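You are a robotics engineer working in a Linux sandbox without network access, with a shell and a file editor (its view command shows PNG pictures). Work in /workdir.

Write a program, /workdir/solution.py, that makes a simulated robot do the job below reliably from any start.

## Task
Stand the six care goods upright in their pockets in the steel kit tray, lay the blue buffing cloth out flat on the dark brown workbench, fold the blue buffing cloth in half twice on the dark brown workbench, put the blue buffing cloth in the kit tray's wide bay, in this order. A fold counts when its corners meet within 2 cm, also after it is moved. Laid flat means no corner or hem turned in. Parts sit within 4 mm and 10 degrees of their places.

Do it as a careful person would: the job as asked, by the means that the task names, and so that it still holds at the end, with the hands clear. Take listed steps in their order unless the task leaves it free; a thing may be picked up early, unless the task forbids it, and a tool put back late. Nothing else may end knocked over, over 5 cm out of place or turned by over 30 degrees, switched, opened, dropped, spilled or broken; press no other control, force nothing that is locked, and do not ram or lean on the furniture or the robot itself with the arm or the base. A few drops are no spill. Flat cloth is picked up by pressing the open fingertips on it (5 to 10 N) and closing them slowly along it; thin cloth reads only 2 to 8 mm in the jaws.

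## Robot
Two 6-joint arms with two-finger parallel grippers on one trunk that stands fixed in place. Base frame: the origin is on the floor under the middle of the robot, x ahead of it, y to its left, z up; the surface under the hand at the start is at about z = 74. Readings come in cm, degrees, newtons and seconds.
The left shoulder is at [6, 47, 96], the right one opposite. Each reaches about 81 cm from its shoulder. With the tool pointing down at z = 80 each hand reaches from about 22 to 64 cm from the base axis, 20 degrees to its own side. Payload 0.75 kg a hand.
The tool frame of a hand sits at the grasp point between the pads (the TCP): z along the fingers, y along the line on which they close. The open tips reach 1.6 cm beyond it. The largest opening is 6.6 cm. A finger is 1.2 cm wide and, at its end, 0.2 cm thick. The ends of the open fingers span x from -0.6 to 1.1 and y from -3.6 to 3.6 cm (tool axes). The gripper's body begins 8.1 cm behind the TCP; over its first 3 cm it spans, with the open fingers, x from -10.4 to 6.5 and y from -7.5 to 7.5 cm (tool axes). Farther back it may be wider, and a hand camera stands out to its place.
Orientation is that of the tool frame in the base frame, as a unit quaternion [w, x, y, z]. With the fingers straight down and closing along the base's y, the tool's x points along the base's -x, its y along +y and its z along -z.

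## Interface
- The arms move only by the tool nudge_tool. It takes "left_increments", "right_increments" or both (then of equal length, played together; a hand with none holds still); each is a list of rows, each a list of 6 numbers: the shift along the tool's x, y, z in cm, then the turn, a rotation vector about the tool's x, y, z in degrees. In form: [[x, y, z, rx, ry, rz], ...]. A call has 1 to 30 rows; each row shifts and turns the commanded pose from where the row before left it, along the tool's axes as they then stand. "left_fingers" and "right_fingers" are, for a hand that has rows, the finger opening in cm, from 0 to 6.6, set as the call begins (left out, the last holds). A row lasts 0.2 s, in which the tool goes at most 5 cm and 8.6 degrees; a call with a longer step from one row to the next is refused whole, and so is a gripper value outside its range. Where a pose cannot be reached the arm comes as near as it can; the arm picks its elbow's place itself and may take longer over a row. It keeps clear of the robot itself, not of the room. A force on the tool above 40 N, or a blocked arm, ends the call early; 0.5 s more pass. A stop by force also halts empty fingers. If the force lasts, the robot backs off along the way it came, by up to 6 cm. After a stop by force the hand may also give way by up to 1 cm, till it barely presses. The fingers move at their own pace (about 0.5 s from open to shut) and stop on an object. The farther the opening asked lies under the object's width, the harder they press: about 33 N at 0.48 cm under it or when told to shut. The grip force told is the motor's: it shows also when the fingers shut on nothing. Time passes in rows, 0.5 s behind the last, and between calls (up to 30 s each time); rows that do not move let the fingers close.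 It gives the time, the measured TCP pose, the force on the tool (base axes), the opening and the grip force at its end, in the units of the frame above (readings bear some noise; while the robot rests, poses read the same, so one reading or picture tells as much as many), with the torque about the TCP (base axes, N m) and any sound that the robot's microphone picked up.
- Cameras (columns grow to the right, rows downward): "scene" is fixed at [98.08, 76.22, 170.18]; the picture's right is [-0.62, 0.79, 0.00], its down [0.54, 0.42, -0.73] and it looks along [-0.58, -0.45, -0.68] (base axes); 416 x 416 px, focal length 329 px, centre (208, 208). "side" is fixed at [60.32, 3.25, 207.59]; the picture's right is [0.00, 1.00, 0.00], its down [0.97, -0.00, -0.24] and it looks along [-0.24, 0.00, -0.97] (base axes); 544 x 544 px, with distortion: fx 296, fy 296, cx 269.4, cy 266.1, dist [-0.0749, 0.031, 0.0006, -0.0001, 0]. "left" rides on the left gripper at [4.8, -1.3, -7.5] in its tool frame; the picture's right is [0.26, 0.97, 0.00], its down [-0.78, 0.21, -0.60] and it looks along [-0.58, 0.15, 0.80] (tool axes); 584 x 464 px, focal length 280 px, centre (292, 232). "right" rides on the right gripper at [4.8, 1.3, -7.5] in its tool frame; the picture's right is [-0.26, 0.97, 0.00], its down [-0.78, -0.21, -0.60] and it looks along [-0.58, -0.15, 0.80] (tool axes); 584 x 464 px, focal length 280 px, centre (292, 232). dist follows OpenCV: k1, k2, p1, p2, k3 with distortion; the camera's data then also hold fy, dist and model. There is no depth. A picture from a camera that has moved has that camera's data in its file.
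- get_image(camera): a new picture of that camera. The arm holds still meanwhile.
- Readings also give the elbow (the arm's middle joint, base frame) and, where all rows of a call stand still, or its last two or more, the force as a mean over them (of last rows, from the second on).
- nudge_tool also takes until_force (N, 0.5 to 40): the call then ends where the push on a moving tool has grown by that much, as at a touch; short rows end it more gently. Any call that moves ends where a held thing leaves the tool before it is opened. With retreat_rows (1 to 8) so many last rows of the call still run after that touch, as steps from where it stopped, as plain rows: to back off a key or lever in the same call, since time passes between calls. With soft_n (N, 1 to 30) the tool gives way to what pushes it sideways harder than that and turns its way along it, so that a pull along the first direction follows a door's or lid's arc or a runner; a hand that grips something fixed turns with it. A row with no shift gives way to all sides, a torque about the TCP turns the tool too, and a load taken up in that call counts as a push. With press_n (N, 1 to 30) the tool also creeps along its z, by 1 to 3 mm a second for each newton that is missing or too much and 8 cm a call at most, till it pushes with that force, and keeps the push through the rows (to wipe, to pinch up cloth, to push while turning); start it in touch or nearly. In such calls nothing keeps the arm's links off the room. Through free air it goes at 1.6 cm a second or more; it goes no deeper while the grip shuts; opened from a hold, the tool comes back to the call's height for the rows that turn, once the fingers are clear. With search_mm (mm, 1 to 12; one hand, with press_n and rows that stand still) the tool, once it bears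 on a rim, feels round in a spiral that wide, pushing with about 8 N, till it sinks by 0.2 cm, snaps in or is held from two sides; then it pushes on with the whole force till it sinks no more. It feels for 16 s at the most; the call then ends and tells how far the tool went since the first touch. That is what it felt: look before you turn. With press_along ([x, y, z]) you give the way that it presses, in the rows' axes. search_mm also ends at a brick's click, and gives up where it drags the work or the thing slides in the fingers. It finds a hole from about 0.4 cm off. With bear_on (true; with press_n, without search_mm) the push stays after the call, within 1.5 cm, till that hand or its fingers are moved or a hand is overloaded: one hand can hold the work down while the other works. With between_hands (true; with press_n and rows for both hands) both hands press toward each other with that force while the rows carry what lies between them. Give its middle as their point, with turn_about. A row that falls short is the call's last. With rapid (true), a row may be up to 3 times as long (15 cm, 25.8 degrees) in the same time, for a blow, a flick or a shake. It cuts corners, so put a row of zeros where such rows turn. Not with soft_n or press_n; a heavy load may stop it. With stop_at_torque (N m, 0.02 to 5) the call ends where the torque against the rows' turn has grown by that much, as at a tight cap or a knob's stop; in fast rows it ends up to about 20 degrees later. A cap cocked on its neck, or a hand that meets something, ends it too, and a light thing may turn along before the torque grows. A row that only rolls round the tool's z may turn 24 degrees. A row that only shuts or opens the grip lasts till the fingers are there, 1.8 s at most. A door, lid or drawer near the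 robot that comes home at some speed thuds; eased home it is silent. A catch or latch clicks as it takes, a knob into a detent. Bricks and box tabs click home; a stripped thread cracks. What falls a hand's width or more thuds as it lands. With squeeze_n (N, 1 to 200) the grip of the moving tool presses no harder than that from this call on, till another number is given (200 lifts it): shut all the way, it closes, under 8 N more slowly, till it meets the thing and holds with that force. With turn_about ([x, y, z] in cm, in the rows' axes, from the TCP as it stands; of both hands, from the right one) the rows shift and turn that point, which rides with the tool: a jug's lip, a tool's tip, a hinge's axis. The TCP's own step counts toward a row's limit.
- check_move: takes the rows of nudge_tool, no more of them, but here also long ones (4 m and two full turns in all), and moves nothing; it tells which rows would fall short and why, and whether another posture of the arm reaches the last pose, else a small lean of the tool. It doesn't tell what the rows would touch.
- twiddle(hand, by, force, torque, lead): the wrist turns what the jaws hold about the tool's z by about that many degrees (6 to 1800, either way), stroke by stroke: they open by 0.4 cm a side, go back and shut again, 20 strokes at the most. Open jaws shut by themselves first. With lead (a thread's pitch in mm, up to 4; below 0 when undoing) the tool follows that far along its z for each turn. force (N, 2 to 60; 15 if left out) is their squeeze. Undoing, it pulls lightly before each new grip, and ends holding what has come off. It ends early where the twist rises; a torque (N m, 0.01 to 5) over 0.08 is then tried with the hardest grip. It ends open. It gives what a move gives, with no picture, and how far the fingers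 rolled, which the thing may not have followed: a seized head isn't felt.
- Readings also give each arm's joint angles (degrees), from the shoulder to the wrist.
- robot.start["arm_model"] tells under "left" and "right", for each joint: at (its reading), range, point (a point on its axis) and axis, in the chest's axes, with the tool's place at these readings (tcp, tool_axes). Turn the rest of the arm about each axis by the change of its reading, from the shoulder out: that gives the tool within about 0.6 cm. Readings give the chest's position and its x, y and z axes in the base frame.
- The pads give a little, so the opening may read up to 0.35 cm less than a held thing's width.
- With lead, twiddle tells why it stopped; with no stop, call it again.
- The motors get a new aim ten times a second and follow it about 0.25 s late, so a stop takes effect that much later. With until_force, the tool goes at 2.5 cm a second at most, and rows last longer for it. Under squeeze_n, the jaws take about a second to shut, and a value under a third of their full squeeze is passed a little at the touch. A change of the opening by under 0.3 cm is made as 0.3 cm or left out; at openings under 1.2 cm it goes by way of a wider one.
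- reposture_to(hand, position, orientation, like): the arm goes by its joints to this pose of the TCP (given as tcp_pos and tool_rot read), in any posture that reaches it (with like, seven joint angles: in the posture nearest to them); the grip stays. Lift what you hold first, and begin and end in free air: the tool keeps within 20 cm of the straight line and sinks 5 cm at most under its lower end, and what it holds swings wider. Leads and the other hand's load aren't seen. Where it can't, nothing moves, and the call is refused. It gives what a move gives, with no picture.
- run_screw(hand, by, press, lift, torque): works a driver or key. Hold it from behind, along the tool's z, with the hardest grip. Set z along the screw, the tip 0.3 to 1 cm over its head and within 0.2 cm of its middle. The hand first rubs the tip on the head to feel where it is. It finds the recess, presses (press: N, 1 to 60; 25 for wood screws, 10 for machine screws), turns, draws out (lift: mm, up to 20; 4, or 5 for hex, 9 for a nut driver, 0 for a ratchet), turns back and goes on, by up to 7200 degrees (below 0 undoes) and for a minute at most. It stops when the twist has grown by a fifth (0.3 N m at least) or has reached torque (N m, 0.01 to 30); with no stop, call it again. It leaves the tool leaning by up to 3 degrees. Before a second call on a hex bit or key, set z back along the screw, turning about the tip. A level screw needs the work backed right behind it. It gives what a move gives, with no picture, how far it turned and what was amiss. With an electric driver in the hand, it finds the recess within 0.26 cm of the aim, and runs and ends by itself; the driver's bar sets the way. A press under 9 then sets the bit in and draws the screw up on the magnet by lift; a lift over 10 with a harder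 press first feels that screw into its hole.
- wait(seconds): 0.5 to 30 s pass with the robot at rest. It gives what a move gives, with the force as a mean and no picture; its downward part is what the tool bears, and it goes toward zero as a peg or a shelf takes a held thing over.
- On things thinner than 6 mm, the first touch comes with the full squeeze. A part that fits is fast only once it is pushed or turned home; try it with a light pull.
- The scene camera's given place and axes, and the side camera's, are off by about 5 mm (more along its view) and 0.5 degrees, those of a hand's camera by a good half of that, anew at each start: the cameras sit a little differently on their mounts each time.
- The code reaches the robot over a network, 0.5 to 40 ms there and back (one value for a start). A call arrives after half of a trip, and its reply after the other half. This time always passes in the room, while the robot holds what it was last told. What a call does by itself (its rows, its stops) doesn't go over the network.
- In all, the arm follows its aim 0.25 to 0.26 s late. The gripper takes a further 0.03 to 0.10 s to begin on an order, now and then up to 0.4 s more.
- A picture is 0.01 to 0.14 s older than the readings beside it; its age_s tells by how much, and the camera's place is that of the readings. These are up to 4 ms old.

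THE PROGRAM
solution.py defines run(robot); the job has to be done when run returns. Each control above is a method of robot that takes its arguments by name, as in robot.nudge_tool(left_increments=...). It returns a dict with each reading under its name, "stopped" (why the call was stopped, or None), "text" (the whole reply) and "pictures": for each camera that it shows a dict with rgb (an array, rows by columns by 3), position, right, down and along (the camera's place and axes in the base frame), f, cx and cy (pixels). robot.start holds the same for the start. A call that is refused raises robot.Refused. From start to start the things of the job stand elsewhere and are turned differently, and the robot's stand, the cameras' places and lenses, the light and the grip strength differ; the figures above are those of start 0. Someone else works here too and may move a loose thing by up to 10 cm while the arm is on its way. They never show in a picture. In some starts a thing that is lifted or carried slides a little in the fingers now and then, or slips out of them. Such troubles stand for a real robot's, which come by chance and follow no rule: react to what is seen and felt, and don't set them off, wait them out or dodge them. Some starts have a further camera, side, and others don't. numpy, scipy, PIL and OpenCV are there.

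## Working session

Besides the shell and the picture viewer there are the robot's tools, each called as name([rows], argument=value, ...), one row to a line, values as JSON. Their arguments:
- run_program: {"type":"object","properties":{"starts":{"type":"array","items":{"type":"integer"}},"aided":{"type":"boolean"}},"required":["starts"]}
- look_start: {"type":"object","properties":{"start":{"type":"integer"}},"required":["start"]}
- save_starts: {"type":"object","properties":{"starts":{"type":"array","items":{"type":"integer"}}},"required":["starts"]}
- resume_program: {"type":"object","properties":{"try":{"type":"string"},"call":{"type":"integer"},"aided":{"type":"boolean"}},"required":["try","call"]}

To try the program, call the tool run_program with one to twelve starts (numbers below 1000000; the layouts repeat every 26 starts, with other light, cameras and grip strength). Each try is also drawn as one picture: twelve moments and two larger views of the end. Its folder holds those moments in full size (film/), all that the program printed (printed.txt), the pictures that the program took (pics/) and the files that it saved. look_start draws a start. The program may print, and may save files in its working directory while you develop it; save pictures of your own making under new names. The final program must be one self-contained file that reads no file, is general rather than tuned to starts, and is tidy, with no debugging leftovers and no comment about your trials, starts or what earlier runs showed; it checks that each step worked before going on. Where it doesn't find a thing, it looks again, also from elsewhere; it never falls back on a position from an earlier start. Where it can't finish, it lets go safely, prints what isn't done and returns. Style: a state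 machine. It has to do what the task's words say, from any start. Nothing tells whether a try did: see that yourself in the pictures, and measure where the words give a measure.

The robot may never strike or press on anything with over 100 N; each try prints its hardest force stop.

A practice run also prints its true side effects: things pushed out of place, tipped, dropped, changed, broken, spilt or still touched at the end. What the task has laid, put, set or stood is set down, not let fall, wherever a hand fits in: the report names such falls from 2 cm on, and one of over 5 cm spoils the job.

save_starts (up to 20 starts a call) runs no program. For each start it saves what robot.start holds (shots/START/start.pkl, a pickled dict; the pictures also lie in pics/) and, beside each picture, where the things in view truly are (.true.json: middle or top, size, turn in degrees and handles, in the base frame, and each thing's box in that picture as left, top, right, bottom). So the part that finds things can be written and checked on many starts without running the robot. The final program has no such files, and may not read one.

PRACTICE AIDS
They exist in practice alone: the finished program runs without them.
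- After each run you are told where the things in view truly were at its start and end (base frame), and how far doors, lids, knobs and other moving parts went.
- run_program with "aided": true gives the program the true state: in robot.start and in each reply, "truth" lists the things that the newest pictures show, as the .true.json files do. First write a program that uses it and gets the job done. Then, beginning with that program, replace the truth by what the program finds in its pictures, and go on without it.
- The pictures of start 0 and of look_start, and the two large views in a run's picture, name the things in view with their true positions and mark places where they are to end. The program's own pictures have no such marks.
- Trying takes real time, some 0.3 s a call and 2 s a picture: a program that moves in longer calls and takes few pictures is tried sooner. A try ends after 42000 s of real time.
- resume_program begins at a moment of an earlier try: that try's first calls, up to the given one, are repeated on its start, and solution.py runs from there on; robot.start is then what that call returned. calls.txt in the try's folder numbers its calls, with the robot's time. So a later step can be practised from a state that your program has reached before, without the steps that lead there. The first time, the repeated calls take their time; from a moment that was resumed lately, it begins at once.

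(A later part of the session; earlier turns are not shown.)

```bash
cd /workdir && cat src/c_arm.py
```

```text
# ---------------------------------------------------------------- arms

class Trouble(Exception):
    """A step did not go as planned; the job looks again and decides anew."""


class Slip(Trouble):
    """A call ended early: what was held left the hand, or the hand met something."""


def box_points(xs, ys, zs):
    return np.array([(x, y, z) for x in xs for y in ys for z in zs], float)


def finger_points(side, opening):
    """Corners of one finger in the tool frame."""
    sections = ((TIP, -0.25, 0.95, 0.0, 0.2), (-3.1, -1.85, 1.9, 0.3, 2.2), (-5.9, -2.8, 2.7, 0.3, 2.4))
    return np.vstack([box_points((x0, x1), (side * (opening / 2 + y0), side * (opening / 2 + y1)), (z,))
                      for z, x0, x1, y0, y1 in sections])


GRIPPER = np.vstack([finger_points(-1, OPEN), finger_points(1, OPEN),
                     box_points((-10.4, 6.5), (-7.5, 7.5), (-8.1, -11.1))])


def finger_edges(opening):
    """Points on the fingertips' outline as the hand's camera sees it: points, tangents, outward directions."""
    rows = []
    for side in (-1, 1):
        y = opening / 2 + 0.013
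        for start, along, length, outward in (
                (vec(0.855, side * y, TIP), vec(-1, 0, 0), 1.015, vec(0, -side, 0)),
                (vec(-0.16, side * y, TIP), vec(-0.341, side * 0.089, -1), 4.5, vec(0, -side, 0)),
                (vec(0.855, side * (y + 0.153), TIP), vec(0.202, side * 0.427, -1), 3.5, vec(1, 0, 0))):
            rows += [(start + along * length * share, unit(along), outward) for share in np.linspace(0.15, 0.85, 14)]
    return [np.array(column) for column in zip(*rows)]


class Arm:
    """One arm: where it is read, where it truly is, and what to command to bring it somewhere.

    `errors` are the calibrated faults of the chain from the base to the camera: six joint offsets,
    the last link's shift and turn, and the base's shift and tilt."""

    ERROR_SPREAD = vec(1.2, 0.8, 0.5, 3, 3, 3, 0.3, 0.3, 0.4, 0.35, 0.35, 0.35, 0.9, 0.9, 0.4, 0.7, 0.7)
    JOINT_MARGIN = vec(5, 0.7, 5, 5, 5, 5)
    JOINT_PLAY = vec(0.08, 0.08, 0.08, 0.2, 0.25, 0.3)

    def __init__(self, side, start):
        self.side = side
        self.sign = 1 if side == "left" else -1
        chest = Pose(start["chest position"], Rotation.from_matrix(np.array(start["chest axes"]).T).as_matrix())
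        self.model = Kinematics(start["arm_model"][side], chest)
        self.shoulder = self.model.shoulder
        self.note(start)
        self.given_mount = self.read.inverse() @ View(start["pictures"][side]).pose
        self.mount = self.given_mount
        self.errors = np.zeros(len(self.ERROR_SPREAD))
        self.command, self.aim, self.goal = self.read, self.q.copy(), self.q.copy()
        self.drift = np.zeros(6)
        self.give = np.column_stack([(0, 0.16, 0.19, 0.5, 0.5, 0), (0.24, 0.55, 0.45, 0.17, 0.15, 0.23)])
        self.give_doubt = [np.diag(vec(sag, 0.15) ** 2) for sag in (0.01, 0.04, 0.04, 0.3, 0.3, 0.01)]

    def note(self, reply):
        self.read = Pose(reply[self.side + "_tcp_pos"], from_quaternion(reply[self.side + "_tool_rot"]))
        joints = np.array(reply[self.side + "_joint angles"])[self.model.used]
        finer = self.model.inverse(self.read, joints)
        self.q = finer if finer is not None and np.abs(finer - joints).max() < 0.5 else joints
        self.force = np.array(reply[self.side + "_wrist_force"], float)
        self.opening = reply[self.side + "_opening"]
        self.grip = reply[self.side + "_gripper_force"]

    # true poses

    def base_fault(self, errors):
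        tilt = turn([errors[15], errors[16], 0.0])
        return Pose(errors[12:15] + self.shoulder - tilt @ self.shoulder, tilt)

    def camera_at(self, q, errors=None):
        """The camera's true pose at joint readings q, and its twist for a unit of each error."""
        errors = self.errors if errors is None else errors
        tool, points, axes = self.model.chain(q + errors[:6])
        camera = tool @ self.given_mount.moved(errors[6:12])
        spin = lambda axes, about: np.vstack([np.radians(np.cross(axes, camera.p - about)).T, axes.T])
        slide = lambda axes: np.vstack([axes.T, np.zeros((3, 3))])
        slope = np.hstack([spin(axes, points), slide(tool.R.T), spin(tool.R.T, camera.p),
                           slide(np.eye(3)), spin(np.eye(3)[:2], self.shoulder)])
        return self.base_fault(errors) @ camera, slope

    def last_link(self):
        return self.given_mount.moved(self.errors[6:12]) @ self.mount.inverse()

    def tool_at(self, q):
        return self.base_fault(self.errors) @ self.model.forward(q + self.errors[:6]) @ self.last_link()

    @property
    def tool(self):
        return self.tool_at(self.q)

    def joints_for(self, pose, seed=None):
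        """Joint readings at which the tool truly stands at `pose`, or None if that is out of easy reach."""
        plain = self.base_fault(self.errors).inverse() @ pose @ self.last_link().inverse()
        q = self.model.solve(plain, (self.goal if seed is None else seed) + self.errors[:6])
        if q is None:
            return None
        q = q - self.errors[:6]
        low, high = self.model.limits.T + np.outer((1, -1), self.JOINT_MARGIN)
        easy = (q > low).all() and (q < high).all() and q[2] > 18 and q[4] > 8 and abs(q[3]) < 110
        return q if easy else None

    def viewpoints(self, point, distances, clear=85.0):
        """Joints at which the camera looks at a point from behind the fingers, the nearest and steepest first."""
        outward = heading(point - self.shoulder)
        for distance, yaw, lean in itertools.product(distances, (0, -50, 50, -100, 100), (0, 12, 24, -15)):
            R = pointing_down(outward + yaw, lean)
            tool = Pose(point - R @ self.mount.apply(distance * unit((0, -0.28, 1))), R)
            q = self.joints_for(tool, np.zeros(6))
            if q is not None and tool.apply(GRIPPER)[:, 2].min() > clear and tool.p[0] > 22:
                yield q

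    # sag and friction

    def loads(self, q):
        """Rough gravity torque on each joint."""
        tool, points, axes = self.model.chain(q)
        masses = ((0.8, (points[1] + points[2]) / 2, 1), (0.6, (points[2] + points[4]) / 2, 2),
                  (0.9, points[4] + (tool.p - points[4]) * 0.42 - tool.R[:, 0], 5))
        torque = np.zeros(6)
        for mass, centre, last in masses:
            lever = np.cross(centre - points[:last + 1], UP)
            torque[:last + 1] -= 0.0981 * mass * (lever * axes[:last + 1]).sum(1)
        return torque

    def aim_for(self, q, drift):
        """Joint command that brings the joints to q, when they last moved the way of `drift` (-1 to 1)."""
        return q - self.give[:, 0] * self.loads(q) + self.give[:, 1] * drift

    def learn_give(self, moved):
        """Refine sag and friction from where the joints came to rest in free air."""
        loads = self.loads(self.q)
        for i in np.flatnonzero(moved & (np.abs(self.drift) > 0.95)):
            feature = vec(loads[i], -self.drift[i])
            doubt = self.give_doubt[i]
            gain = doubt @ feature / (feature @ doubt @ feature + 0.25 ** 2)
            self.give[i] += gain * np.clip(self.q[i] - self.aim[i] - self.give[i] @ feature, -0.8, 0.8)
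            self.give_doubt[i] = doubt - np.outer(gain, feature @ doubt)

    def row_to(self, aim):
        """The row that takes the command to the joint aim."""
        pose = self.model.forward(aim)
        step = self.command.inverse() @ pose
        self.command, self.aim = pose, aim
        return [float(v) for v in (*step.p, *turn_of(step.R))]

    def rows_along(self, joints):
        rows = []
        for q in joints:
            self.drift = np.clip(self.drift + (q - self.goal) / 0.15, -1, 1)
            self.goal = q
            rows.append(self.row_to(self.aim_for(q, self.drift)))
        return rows

    def line(self, poses, step, count=None, seed=None):
        """Joints along straight lines from the present goal through the poses, or None."""
        q = self.goal if seed is None else seed
        here, joints = self.tool_at(q), []
        for pose in poses:
            pieces = count or self.pieces(here, pose, step)
            for share in np.arange(1, pieces + 1) / pieces:
                q, before = self.joints_for(here.toward(pose, share), q), q
                if q is None or np.abs(q - before).max() > 40:
                    return None
                joints.append(q)
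            here = pose
        return joints

    @staticmethod
    def pieces(here, there, step):
        twist = here.twist_to(there)
        return max(1, int(np.ceil(max(norm(twist[:3]) / step, norm(twist[3:]) / min(7.0, 3.5 * step)))))

    def sweep(self, q, seed=None):
        """Joints along a straight line in joint space, in steps that a row allows."""
        start = self.goal if seed is None else seed
        probes = [self.model.forward(start + (q - start) * share) for share in np.linspace(0, 1, 7)]
        count = 6 * max(norm(a.twist_to(b)[:3]) / 3.8 for a, b in zip(probes, probes[1:]))
        count = int(np.ceil(max(count, 6 * max(norm(a.twist_to(b)[3:]) / 7 for a, b in zip(probes, probes[1:])), 1)))
        return [start + (q - start) * share for share in np.arange(1, count + 1) / count]


class Body:
    """The robot: moves of one or both arms, grips and pictures."""

    def __init__(self, robot):
        self.robot = robot
        self.left, self.right = Arm("left", robot.start), Arm("right", robot.start)
        self.arms = (self.left, self.right)
        self.fixed_cameras = [name for name in ("side", "scene") if name in robot.start["pictures"]]
        self.bench_tints = {}

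    def other(self, arm):
        return self.right if arm is self.left else self.left

    def note(self, reply):
        for arm in self.arms:
            arm.note(reply)

    def synchronise(self, arm, lift=0.0):
        """Make the command a known pose again, close to where the arm stands."""
        for rise in (lift, lift + 1.5, lift + 4.0):
            q = arm.model.inverse(arm.read.shifted(rise * UP), arm.q)
            if q is None:
                continue
            aim = arm.aim_for(q, np.zeros(6))
            pose = arm.model.forward(aim)
            like = np.insert(aim, 2, 0.0).tolist()
            try:
                self.note(self.robot.reposture_to(hand=arm.side, position=pose.p.tolist(),
                                                  orientation=to_quaternion(pose.R), like=like))
            except self.robot.Refused:
                continue
            arm.command, arm.aim, arm.goal, arm.drift = pose, aim, q, np.zeros(6)
            return
        arm.goal, arm.drift = arm.q.copy(), np.zeros(6)
        arm.aim = arm.aim_for(arm.q, arm.drift)
        arm.command = arm.model.forward(arm.aim)

    def send(self, rows, fingers=None, **options):
        """Play rows, given for each arm, together; raises Slip if a call ends early."""
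        length = max(len(own) for own in rows.values())
        for first in range(0, length, 30):
            call = dict(options)
            for arm, own in rows.items():
                call[arm.side + "_increments"] = (own + [[0.0] * 6] * (length - len(own)))[first:first + 30]
                if fingers is not None:
                    call[arm.side + "_fingers"] = float(fingers)
            try:
                reply = self.robot.nudge_tool(**call)
                self.note(reply)
                stopped = reply["stopped"]
            except self.robot.Refused as refusal:
                stopped = str(refusal)
            if stopped:
                for arm in rows:
                    self.synchronise(arm, 0.5)
                raise Slip(stopped)

    def follow(self, joints, fingers=None, free=True):
        """Take each arm along its list of joint readings."""
        before = {arm: arm.q for arm in joints}
        self.send({arm: arm.rows_along(path) for arm, path in joints.items()}, fingers)
        if free:
            for arm in joints:
                arm.learn_give(np.abs(arm.q - before[arm]) > 1.5)

    def move(self, arm, poses, step=3.0, fingers=None, free=True):
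        """Take the tool along straight lines through the poses."""
        joints = arm.line(poses, step)
        if joints is None:
            raise Trouble("the %s hand cannot go there" % arm.side)
        self.follow({arm: joints}, fingers, free)

    def move_both(self, poses, step=3.0, fingers=None, free=True):
        """Take several tools along straight lines through their poses, in step with each other."""
        joints = {arm: [arm.goal] for arm in poses}
        for stage in zip(*poses.values()):
            count = max(arm.pieces(arm.tool_at(joints[arm][-1]), pose, step) for arm, pose in zip(poses, stage))
            for arm, pose in zip(poses, stage):
                part = arm.line([pose], step, count, joints[arm][-1])
                if part is None:
                    raise Trouble("the %s hand cannot go there" % arm.side)
                joints[arm] += part
        self.follow({arm: path[1:] for arm, path in joints.items()}, fingers, free)

    def travel(self, arm, q, clear=87.0, fingers=None):
        """Swing the arm by its joints to q, raising it on the way so that the gripper stays above `clear`."""
        lowest = lambda joints: arm.tool_at(joints).apply(GRIPPER)[:, 2].min()
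        clear = min(clear, lowest(arm.goal) - 0.3, lowest(q) - 0.3)
        for raised in (0, 6, 12, 18, 26, 36):
            middle = (arm.goal + q) / 2 - vec(0, raised, 0, 0, 0, 0)
            path = arm.sweep(middle) + arm.sweep(q, middle) if raised else arm.sweep(q)
            if min(lowest(joints) for joints in path) >= clear:
                break
        self.follow({arm: path}, fingers)

    def park(self, arm):
        """Take the hand up and out to its own side."""
        pose = Pose(vec(24, 66 * arm.sign, 106), pointing_down(45 * arm.sign))
        if norm(arm.tool.p - pose.p) > 5:
            self.rise(arm)
            self.travel(arm, arm.joints_for(pose, np.zeros(6)))

    def rise(self, arm, clear=85.0):
        """Lift the hand straight up until the whole gripper is above `clear`."""
        tool = arm.tool_at(arm.goal)
        lacking = clear - tool.apply(GRIPPER)[:, 2].min()
        if lacking > 0.5:
            joints = arm.line([tool.shifted(lacking * UP)], 2.5) or arm.sweep(arm.goal - vec(0, lacking * 1.2, 0, 0, 0, 0))
            self.follow({arm: joints}, free=False)

    def settle(self, arms, tolerance, tries=4):
        """Work against friction until each tool is within `tolerance` of its goal."""
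        for _ in range(tries):
            rows = {}
            for arm in arms:
                miss = arm.goal - arm.q
                if norm(arm.tool.apply([0, 0, 3]) - arm.tool_at(arm.goal).apply([0, 0, 3])) > tolerance:
                    turned = (np.abs(miss) > 0.12) & (miss * arm.drift < 0)
                    wanted = np.where(turned, np.sign(miss), arm.drift)
                    aim = arm.aim + np.clip(miss, -3, 3) * 0.9 + 0.6 * arm.give[:, 1] * (wanted - arm.drift)
                    arm.drift = wanted
                    rows[arm] = [arm.row_to(aim)]
            if not rows:
                return
            self.send(rows)

    def fingers(self, arms, opening, **options):
        """Open or shut the fingers, with the joints eased first so that the jolt does not move them on."""
        for arm in arms:
            arm.drift = np.zeros(6)
        self.send({arm: [arm.row_to(arm.aim_for(arm.goal, arm.drift))] for arm in arms})
        self.send({arm: [[0.0] * 6] for arm in arms}, opening, **options)

    def wait(self, seconds):
        self.note(self.robot.wait(seconds=seconds))

    def picture(self, camera):
        view = View(self.robot.get_image(camera=camera)["pictures"][camera])
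        tints = self.bench_tints.setdefault(camera, [])
        if len(tints) < 12:
            tints += [tint for tint in [view.measure_bench()] if tint is not None]
        if tints:
            view.bench_tint = np.median(tints, axis=0)
        return view

    def look(self, arm):
        """A picture from a hand's camera at its calibrated pose, with the fingers masked."""
        view = self.picture(arm.side)
        view.q = arm.q.copy()
        view.pose = arm.camera_at(arm.q)[0]
        tool = arm.tool
        for side in (-1, 1):
            view.hide(tool.apply(finger_points(side, arm.opening)), 18 if arm.mount is arm.given_mount else 6)
        return view


def fit_mount(arm, views):
    """The camera's true place on the gripper, from the open fingers' outline in several pictures."""
    view = copy.copy(views[0])
    brightest = np.percentile([v.shade for v in views], 80, axis=0).astype(np.float32)
    points, tangents, outward = finger_edges(OPEN)
    fault = np.zeros(6)
    for reach in (24, 14, 8, 4, 3):
        view.pose = arm.given_mount.moved(fault)
        pixels, normals = view.normals(points, tangents, outward)
        steps, values = profiles(brightest, pixels, normals, reach + 1)
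        offsets, found = peaks(steps[1:-1], values[:, 2:] - values[:, :-2], 0.05, 0.4, np.diff(np.exp(values))[:, 1:])
        edges = pixels + offsets[:, None] * normals

        def misses(x):
            seen = view.pixels(arm.given_mount.moved(x).local(points))
            return ((seen - edges) * normals).sum(1)[found] / (reach / 4)

        fault = robust_fit(misses, fault, spread(0.3, 0.3, 0.4, 0.3, 0.3, 0.3))[0]
    return arm.given_mount.moved(fault)
```

```bash
cd /workdir && cat src/h_job.py src/dev2.py
```

```text
# ---------------------------------------------------------------- the job

# x, y, z, heading of the camera, lean
SURVEY_POSES = ((42, 20, 106, -25, 20), (40, 50, 106, 10, 20), (40, 8, 108, -90, 10), (34, 8, 108, -150, -15))
MORE_SURVEY_POSES = ((50, 35, 104, 0, 10), (36, 50, 106, -90, 0), (40, 20, 106, 90, 0), (36, 30, 106, 180, -10))
RIGHT_POSES = ((40, -12, 104, 45, 0), (36, -25, 102, -40, -10), (40, -14, 102, 140, 0), (44, -4, 100, 30, 30),
               (34, -18, 106, -110, 0))


class Job:
    """The state machine. Each state is a method that returns the next one."""

    def __init__(self, robot):
        self.body = Body(robot)
        self.left, self.right = self.body.arms
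        self.calibration = self.world = self.grain = self.blank = None
        self.transfer = self.held = None
        self.attempts = collections.Counter()

    def run(self):
        state = self.wake
        while state:
            try:
                state = state()
            except Trouble as trouble:
                state = self.recover(state, trouble)

    def attempt(self, what, limit):
        """Count a try at something; false once it has been tried too often."""
        self.attempts[what] += 1
        return self.attempts[what] <= limit

    def visit(self, arm, poses):
        """Look from those of the poses, all high above the bench, that are in reach."""
        views = []
        for x, y, z, yaw, lean in poses:
            q = arm.joints_for(Pose([x, y, z], pointing_down(yaw, lean)), np.zeros(6))
            if q is not None:
                self.body.travel(arm, q, fingers=OPEN)
                views.append(self.body.look(arm))
        return views

    # getting to know the bench and the arms

    def wake(self):
        for arm in self.body.arms:
            self.body.synchronise(arm)
        return self.find_tray

    def guess_tray(self):
        """The tray's rough place by the fixed cameras, or by the left hand's if they do not show it well."""
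        for arm in self.body.arms:
            self.body.park(arm)
        guesses = [search_tray(self.body.picture(camera)) for camera in self.body.fixed_cameras]
        if max(score for score, _ in guesses) < 0.3 or not self.attempt("tray by the fixed cameras", 2):
            self.attempts["tray by the fixed cameras"] = 0
            guesses = [search_tray(view) for view in self.visit(self.left, MORE_SURVEY_POSES)]
        return max(guesses, key=lambda guess: guess[0])[1]

    def find_tray(self):
        for arm in self.body.arms:
            arm.errors[:] = 0
        self.calibration = Calibration(self.body.arms, self.guess_tray())
        return self.calibrate_left

    def calibrate_left(self):
        """Learn the left arm's faults from how it sees the tray from several sides."""
        arm, calibration = self.left, self.calibration
        self.blank = self.body.look(arm)
        views, options, good = [self.blank], calibration.viewpoints(arm, self.blank), 0
        while good < 5:
            if not options or len(views) > good + 3:
                raise Trouble("the tray is not where it was seen")
            q, _ = options.pop(int(np.argmax([calibration.gain(arm, *option) for option in options])))
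            self.body.travel(arm, q, fingers=OPEN)
            views.append(self.body.look(arm))
            align_view(views[-1], calibration.tray)
            share, information = fit_view(views[-1], calibration.tray)
            good += share > 0.7 and calibration.add(arm, views[-1], information)
        arm.mount = fit_mount(arm, views)
        self.world = World(calibration.tray)
        return self.survey

    def calibrate_right(self):
        """Learn the right arm's faults from the bench's mottle, as the left hand's camera charted it."""
        arm = self.right
        self.body.park(self.left)
        views, good = self.visit(arm, RIGHT_POSES), 0
        for view in views:
            view.pose = arm.camera_at(view.q)[0]
            matches, information = fit_to_bench(view, self.grain)
            good += matches >= 12 and self.calibration.add(arm, view, information, of_tray=False)
        if good < 3:
            raise Trouble("the right hand's camera does not know the bench again")
        arm.mount = fit_mount(arm, views)
        self.body.park(arm)
        return self.choose

    def locate_tray(self):
        """Look at the whole tray with the empty left hand, and find it anew if it has been moved. Returns the view."""
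        arm, world = self.left, self.world
        self.body.park(self.right)
        for tries in range(4):
            places = list(itertools.islice(arm.viewpoints(world.tray.apply([STRIP / 2, 0, FOAM]), (28, 33, 38), 87), 8))
            if not places:
                break
            self.body.travel(arm, places[tries * 3 % len(places)], fingers=OPEN)
            view = self.body.look(arm)
            world.tray_touched()
            if world.track_tray(view):
                return view
            world.move_tray(search_tray(view, world.tray.p[:2] - 34, world.tray.p[:2] + 34)[1])
            world.tray_touched(3)
            if world.track_tray(view):
                return view
            world.move_tray(self.guess_tray())
        raise Trouble("the tray is not found")

    # the goods

    def seated(self, view, pocket):
        """The good that a view shows standing in a pocket, or None."""
        world, view = self.world, copy.copy(view)
        thing = world.in_pocket(pocket)
        seat, distance = thing.pose, norm(thing.middle - view.pose.p)
        for other in world.things:
            if other.pocket not in (None, pocket) and norm(other.middle - view.pose.p) < distance:
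                view.hide(other.points, 2)
        if view.shows(view.project(thing.points[thing.points[:, 2] > FOAM])).mean() < 0.5:
            return None
        thing.fit(view, np.eye(3), (0.2, 0.2, 0.4, 2, 2, 2), 0.5)
        miss = seat.twist_to(thing.pose)
        P('  seated', pocket, '%.2f %.2f' % (thing.score, thing.sharpness), miss)
        least = 0.3 if any(other.pocket == pocket and other.checked for other in world.things) else 0.62
        return thing if thing.score > least and norm(miss[:2]) < 0.7 and miss[2] < 0.6 and norm(miss[3:5]) < 9 else None

    def identify(self, views):
        """Work out from the views which goods stand in their pockets and where the others are."""
        world = self.world
        world.things = [world.in_pocket(pocket, True) for pocket in range(len(POCKETS))
                        if any(self.seated(view, pocket) for view in views)]
        for name, kind in KINDS.items():
            placed = [thing for thing in world.things if thing.kind is kind]
            lacking, loose = sum(pocket[0] == name for pocket in POCKETS) - len(placed), []
            for upright in (True, False):
                if sum(thing.score > 0.8 for thing in loose) < lacking:
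                    for level, view in itertools.product((BENCH, FLOOR, FOAM), views):
                        loose += spot(view, kind, lambda p: world.on_bench(p) and world.level_at(p) == level, level, upright)
                    loose = distinct([thing for thing in loose if thing.score > 0.6
                                      and all(norm(thing.middle - other.middle) > 3 for other in placed)], views)
            world.things += loose[:lacking]

    def survey(self):
        """Find the tray and all the goods, in their pockets or not."""
        views = [self.locate_tray()] + self.visit(self.left, SURVEY_POSES)
        if self.grain is None:
            grains = [bench_grain(view) for view in views]
            self.grain = sum(grain for grain, _ in grains) / np.maximum(sum(bare for _, bare in grains), 1)
        self.identify(views)
        if len(self.world.things) < len(POCKETS):
            views += self.visit(self.left, MORE_SURVEY_POSES)
            self.identify(views)
        self.world.chart(views)
        for t in self.world.things: P(t.kind.name, t.pocket, round(t.score, 2), t.middle, round(heading(t.pose.R[:, 0])), t.upright)
        return self.choose if self.right.mount is not self.right.given_mount else self.calibrate_right

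    def choose(self):
        loose = [thing for thing in self.world.things if thing.pocket is None and self.attempts[thing.kind.name] < 14]
        self.transfer = plan_next(self.world, self.body.arms, loose)
        if self.transfer is None:
            done = sum(thing.pocket is not None for thing in self.world.things) == len(POCKETS)
            return self.finish if done or not self.attempt("look for more goods", 2) else self.survey
        self.attempts[self.transfer.thing.kind.name] += 1
        t = self.transfer; P('PLAN', t.thing.kind.name, t.arm.side, 'lean', t.lean, 'askew', t.askew, 'width', t.width, 'pocket', t.pocket, t.thing.middle, '->', t.target.p, 'cost %.1f' % t.cost)
        return self.approach

    def approach(self):
        """Bring the open hand near the thing and look at it closely."""
        transfer, body = self.transfer, self.body
        arm, thing = transfer.arm, transfer.thing
        body.park(body.other(arm))
        body.rise(arm)
        body.travel(arm, transfer.viewpoint(self.blank), 85, transfer.wide)
        view, before = body.look(arm), thing.pose
        others = spot(view, thing.kind, lambda p: norm(p - thing.middle) < 4, thing.points[:, 2].min(), thing.upright)
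        thing.refit(view)
        P('  close look %.2f' % thing.score, before.twist_to(thing.pose), [round(o.score, 2) for o in others])
        if others and others[0].score > max(thing.score + 0.03, 0.7):
            thing.pose = others[0].pose
            return self.choose
        if thing.score < 0.55:
            raise Trouble("the %s is not where it was seen" % thing.kind.name)
        if any(arm.joints_for(tool, transfer.joints) is None for tool in transfer.way_in()):
            return self.choose
        return self.grip

    def grip(self):
        """Lower the fingers round the thing, shut them and lift it a little."""
        transfer, body = self.transfer, self.body
        arm, thing = transfer.arm, transfer.thing
        high, standoff, tool = transfer.way_in()
        body.travel(arm, arm.joints_for(high, transfer.joints), 85)
        body.move(arm, [standoff], 2.0)
        body.settle([arm], 0.4)
        view = body.look(arm)
        P('  standoff %.2f %.2f' % (view.shows(view.project(thing.points)).mean(), thing.agreement(view)))
        if view.shows(view.project(thing.points)).mean() > 0.5 and thing.agreement(view) < 0.35:
            raise Trouble("the %s is not under the hand" % thing.kind.name)
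        body.move(arm, [tool], 1.0)
        before = thing.pose
        thing.fit(body.look(arm), np.eye(3), (1, 1, 0.2, 0.3, 0.3, 5 * bool(thing.kind.symmetry) + 0.1), 0.6)
        P('  at grasp %.2f %.2f' % (thing.score, thing.sharpness), before.twist_to(thing.pose), 'tool miss', arm.tool.twist_to(thing.pose @ transfer.approach))
        if thing.score < 0.45:
            raise Trouble("the %s is not between the fingers" % thing.kind.name)
        tool = thing.pose @ transfer.approach
        if norm(arm.tool.p - tool.p) > 0.3 and arm.joints_for(tool) is not None:
            body.move(arm, [tool], 0.6, free=False)
            body.settle([arm], 0.3)
        body.fingers([arm], 0.0, squeeze_n=thing.kind.squeeze)
        P('  gripped', arm.opening, arm.grip, arm.tool.twist_to(tool))
        if not transfer.width - 0.6 < arm.opening < transfer.width + 0.5 + abs(transfer.askew) / 20:
            raise Trouble("the fingers did not close on the %s" % thing.kind.name)
        if transfer.askew:
            thing.pose = resting(thing.kind, about_z(transfer.askew) @ thing.pose.R, thing.middle[:2]).pose
            return self.release
        self.held = transfer.grasp.inverse()
        body.move(arm, [arm.tool_at(arm.goal).shifted(3.0 * UP)], 1.0, free=False)
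        self.look_at_held()
        return self.carry

    def holds(self):
        return self.held is not None and self.transfer.arm.opening > self.transfer.width - 0.7

    def look_at_held(self):
        """Measure how the thing sits in the fingers; returns the view."""
        arm, kind = self.transfer.arm, self.transfer.thing.kind
        if not self.holds():
            raise Trouble("the %s has left the fingers" % kind.name)
        view, tool = self.body.look(arm), arm.tool
        thing = Thing(kind, tool @ self.held).refit_held(view, tool)
        before = self.held
        if thing.score > 0.45:
            self.held = tool.inverse() @ thing.pose
        LOG[-1]['held'] = (kind.name, thing.pose.p, thing.pose.R)
        P('  held %.2f %.2f' % (thing.score, thing.sharpness), before.twist_to(self.held), arm.opening)
        view.hide(thing.points, 5)
        return view

    def carry(self):
        transfer = self.transfer
        arm = transfer.arm
        end = (transfer.target @ self.held.inverse()).shifted((3.6 if transfer.pocket is not None else 2.0) * UP)
        joints = arm.line(transfer.path(self.world, arm.tool_at(arm.goal), end, self.held), 2.2)
        if joints is None:
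            high = arm.joints_for(end.shifted(6 * UP), np.zeros(6))
            if high is None:
                raise Trouble("the %s hand cannot carry the %s there" % (arm.side, transfer.thing.kind.name))
            self.body.rise(arm, 90)
            self.body.travel(arm, high, 90)
            self.body.move(arm, [end], 2.0)
        else:
            self.body.follow({arm: joints})
        return self.set_down if transfer.pocket is None else self.seat

    def set_down(self):
        """Stand the held thing on the bench."""
        transfer, body = self.transfer, self.body
        arm, kind = transfer.arm, transfer.thing.kind
        self.look_at_held()
        tool = transfer.target @ self.held.inverse()
        body.move(arm, [tool.shifted(1.0 * UP)], 1.2)
        body.settle([arm], 0.3)
        body.move(arm, [tool.shifted(-0.35 * UP)], 0.4, free=False)
        transfer.thing.pose = resting(kind, transfer.target.R, (arm.tool @ self.held).apply(kind.middle)[:2]).pose
        P('  set down', (arm.tool @ self.held).p, arm.force)
        return self.release

    def seat(self):
        """Line the held thing up over its pocket by sight and ease it in, a corner first."""
        transfer, body, world = self.transfer, self.body, self.world
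        arm, place = transfer.arm, world.tray.inverse() @ transfer.target
        tool_for = lambda pose: seat @ pose @ self.held.inverse()
        straight = lambda height: tool_for(Pose(height * UP, np.eye(3)))
        height = lambda: seat.local((arm.tool @ self.held).p)[2]
        seat = transfer.target
        for tries in range(5):
            world.tray_touched(1.0 if tries else 0.5)
            sighting = world.track_tray(self.look_at_held())
            for rise in (7, 12):
                if (not sighting or sighting[1] > 0.12) and arm.joints_for(straight(rise)) is not None:
                    body.move(arm, [straight(rise)], 2.0)
                    sighting = world.track_tray(self.look_at_held()) or sighting
            if not sighting:
                raise Trouble("the tray is not where it was seen")
            seat, transfer.target = sighting[0] @ place, world.tray @ place
            entries = transfer.entries(world, self.held)
            if not entries:
                break
            above, *inward = entries[tries // 2 % len(entries)]
            body.move(arm, [tool_for(above.shifted(0.8 * UP))], 1.6)
            body.move(arm, [tool_for(above)], 0.5)
            sighting = world.track_tray(self.look_at_held()) or sighting
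            seat = sighting[0] @ place
            P('  ABOVE', len(entries), turn_of(above.R), (seat.inverse() @ arm.tool @ self.held).twist_to(above), 'doubt %.2f' % sighting[1])
            body.move(arm, [tool_for(inward[0])], 0.3, free=False)
            P('  DIP', (seat.inverse() @ arm.tool @ self.held).twist_to(inward[0]), arm.force)
            body.move(arm, [tool_for(pose) for pose in inward[1:]], 0.35, free=False)
            self.look_at_held()
            P('  UPRIGHT', (seat.inverse() @ arm.tool @ self.held).twist_to(inward[-1]), arm.force)
            if height() < 1.55 and (arm.tool @ self.held).R[2, 2] > 0.985:
                lowest = max(0.05, FOAM + 0.1 - straight(0).apply(finger_points(1, 0))[:, 2].min())
                body.move(arm, [straight(0.7), straight(min(lowest, 0.7))], 0.4, free=False)
                P('  HOME %.2f' % lowest, (seat.inverse() @ arm.tool @ self.held).p, arm.force)
                if height() < lowest + 0.6:
                    transfer.thing.pose, transfer.thing.pocket = transfer.target, transfer.pocket
                    return self.release
            body.move(arm, [arm.tool_at(arm.goal).shifted(2.4 * UP)], 0.6, free=False)
        raise Trouble("the %s does not go into its pocket" % transfer.thing.kind.name)

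    def release(self):
        """Let go and back off; what was put in a pocket is checked."""
        transfer, body = self.transfer, self.body
        arm = transfer.arm
        body.fingers([arm], transfer.wide if transfer.pocket is None else transfer.loose)
        self.held = None
        body.move(arm, [transfer.standoff(arm.tool_at(arm.goal))], 1.2, free=False)
        body.rise(arm)
        if transfer.pocket is not None:
            body.fingers([arm], OPEN)
            close = body.look(arm)
            views = (close, self.locate_tray())
            P('  TRUE', [(t['centre'], t['yaw'], t['tilt']) for t in true(transfer.thing.kind.name)], self.world.tray.p)
            if not any(self.seated(view, transfer.pocket) for view in views):
                raise Trouble("the %s does not sit in its pocket" % transfer.thing.kind.name)
            transfer.thing.checked = True
        return self.choose

    def put_aside(self):
        """Stand the held thing somewhere on the bench, to be taken anew."""
        transfer = copy.copy(self.transfer)
        arm = transfer.arm
        foot = (arm.tool @ self.held).apply(transfer.thing.kind.points)[:, 2].min()
        self.body.move(arm, [arm.tool_at(arm.goal).shifted(max(RIM + 0.4 - foot, 0) * UP)], 0.8, free=False)
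        self.look_at_held()
        transfer.thing.pose, transfer.joints = arm.tool @ self.held, arm.goal
        transfer.grasp = transfer.approach = self.held.inverse()
        transfer = plan_standing(self.world, [transfer], self.left.shoulder[:2])
        if transfer is None:
            raise Trouble("there is no place to stand the %s" % self.transfer.thing.kind.name)
        self.transfer = transfer
        return self.carry

    # when a step fails

    def recover(self, state, trouble):
        P('TROUBLE', state.__name__, trouble)
        if not self.attempt("trouble", 14):
            return None
        if self.holds():
            return self.put_aside
        return self.back_off

    def back_off(self):
        """Open the hands, lift them clear and look at everything anew."""
        self.held = None
        for arm in self.body.arms:
            if arm.tool.p[2] < 90 and self.transfer and arm is self.transfer.arm:
                self.body.fingers([arm], max(arm.opening, self.transfer.loose))
            self.body.rise(arm)
        return self.survey if self.world else self.find_tray

    def finish(self):
        P('DONE', [t.pocket for t in self.world.things])
        for arm in self.body.arms:
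            self.body.rise(arm)
            self.body.park(arm)


def run(robot):
    Job(robot).run()


import pickle, time
LOG=[]; OUT=open('out.txt','w'); T0=time.time()
np.set_printoptions(linewidth=200,suppress=True,precision=2)
class Spy:
    def __init__(s,r): s.r=r; s.start=r.start; s.Refused=r.Refused; s.clock=r.start.get('clock',0); s.truth=r.start.get('truth'); s.n=0; s.last=r.start; SPY.append(s)
    def __getattr__(s,name):
        def call(**k):
            try: r=getattr(s.r,name)(**k)
            except s.Refused as e: P('REFUSED',name,str(e)[:200]); s.n+=1; raise
            s.n+=1; s.clock=r.get('clock',s.clock); s.truth=r.get('truth',s.truth)
            if 'clock' in r: s.last=r
            if r.get('stopped'): P('STOPPED',name,r['stopped'])
            return r
        return call
SPY=[]
def P(*a): print('[%d %.0fs]'%(SPY[0].n,SPY[0].clock),*a,file=OUT,flush=True)
def true(name): return [t for t in (SPY[0].truth or []) if name in t['name']]
_look=Body.look
def look(self,arm):
    v=_look(self,arm); v.n=SPY[0].n
    LOG.append(dict(n=SPY[0].n,side=arm.side,q=arm.q.copy(),pose=(v.pose.p,v.pose.R),mount=(arm.mount.p,arm.mount.R),opening=arm.opening,truth=SPY[0].truth,errors=arm.errors.copy(),tint=v.bench_tint))
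    return v
Body.look=look
STOPS=[]
_send=Body.send
def send(self,rows,fingers=None,**o):
    b={a:a.q.copy() for a in rows}; _send(self,rows,fingers,**o)
    for a in rows: STOPS.append(dict(n=SPY[0].n,side=a.side,before=b[a],q=a.q.copy(),goal=a.goal.copy(),aim=a.aim.copy(),drift=a.drift.copy(),loads=a.loads(a.q),give=a.give.copy(),rows=len(rows[a]),force=a.force.copy()))
Body.send=send
def dump(**k): pickle.dump(dict(log=LOG,stops=STOPS,start={a:b for a,b in SPY[0].start.items() if a!='pictures'},**k),open('log.pkl','wb'))
class Saver(pickle.Pickler):
    def persistent_id(s,o):
        if isinstance(o,type) and globals().get(o.__name__) is o and o.__module__==Pose.__module__: return ('cls',o.__name__)
        if isinstance(o,Spy): return ('robot',)
        if isinstance(o,Kind): return ('kind',o.name)
class Loader(pickle.Unpickler):
    def persistent_load(s,p): return globals()[p[1]] if p[0]=='cls' else SPY[0] if p[0]=='robot' else KINDS[p[1]]
def mark(r): return [r['clock']]+list(r['left_tcp_pos'])+list(r['right_tcp_pos'])
def keep(job,state):
    """checkpoint before a state"""
    with open('ck_%d.pkl'%SPY[0].n,'wb') as f:
        pickle.dump(dict(n=SPY[0].n,mark=mark(SPY[0].last),state=state),f)
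        j=copy.copy(job); j.grain=None; j.calibration=None
        if j.blank is not None:
            j.blank=copy.copy(j.blank)
            for k in ('smooth','shade','tint','tint_bounds'): setattr(j.blank,k,None)
            j.blank.likenesses={}
        Saver(f).dump(j)
def revive():
    import glob
    m=np.array(mark(SPY[0].start)); best=[]
    for f in glob.glob('/workdir/ck/*.pkl')+glob.glob('/workdir/runs/*/ck_*.pkl'):
        h=pickle.load(open(f,'rb')); d=np.abs(np.array(h['mark'])-m); best.append((d[0]*0.05+d[1:].sum(),f))
    d,f=min(best,key=lambda b:(round(b[0],2),[-ord(c) for c in b[1]]))
    if d>1.0: f=BASE
    with open(f,'rb') as fh:
        h=pickle.load(fh); job=Loader(fh).load()
    SPY[0].n=h['n']; P('REVIVED',f,'%.2f'%d,h['state'])
    if 'clock' in SPY[0].start: job.body.note(SPY[0].start)
    if d>1.0:
        SPY[0].n=CALL
        for arm in job.body.arms: job.body.synchronise(arm)
    return job,h['state']
BASE=CALL=None
KEEP=set()
def drive(job,state):
    while state:
        if state.__name__ in KEEP: keep(job,state.__name__)
        try: state=state()
        except Trouble as trouble: state=job.recover(state,trouble)
def main(robot):
    if 'arm_model' in robot.start:
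        job=Job(robot); drive(job,job.wake)
    else:
        job,state=revive(); drive(job,getattr(job,state))
def run(robot):
    robot=Spy(robot)
    try: main(robot)
    except Exception:
        import traceback; P(traceback.format_exc()); print('EXC')
    P('real',time.time()-T0)
    dump()
```

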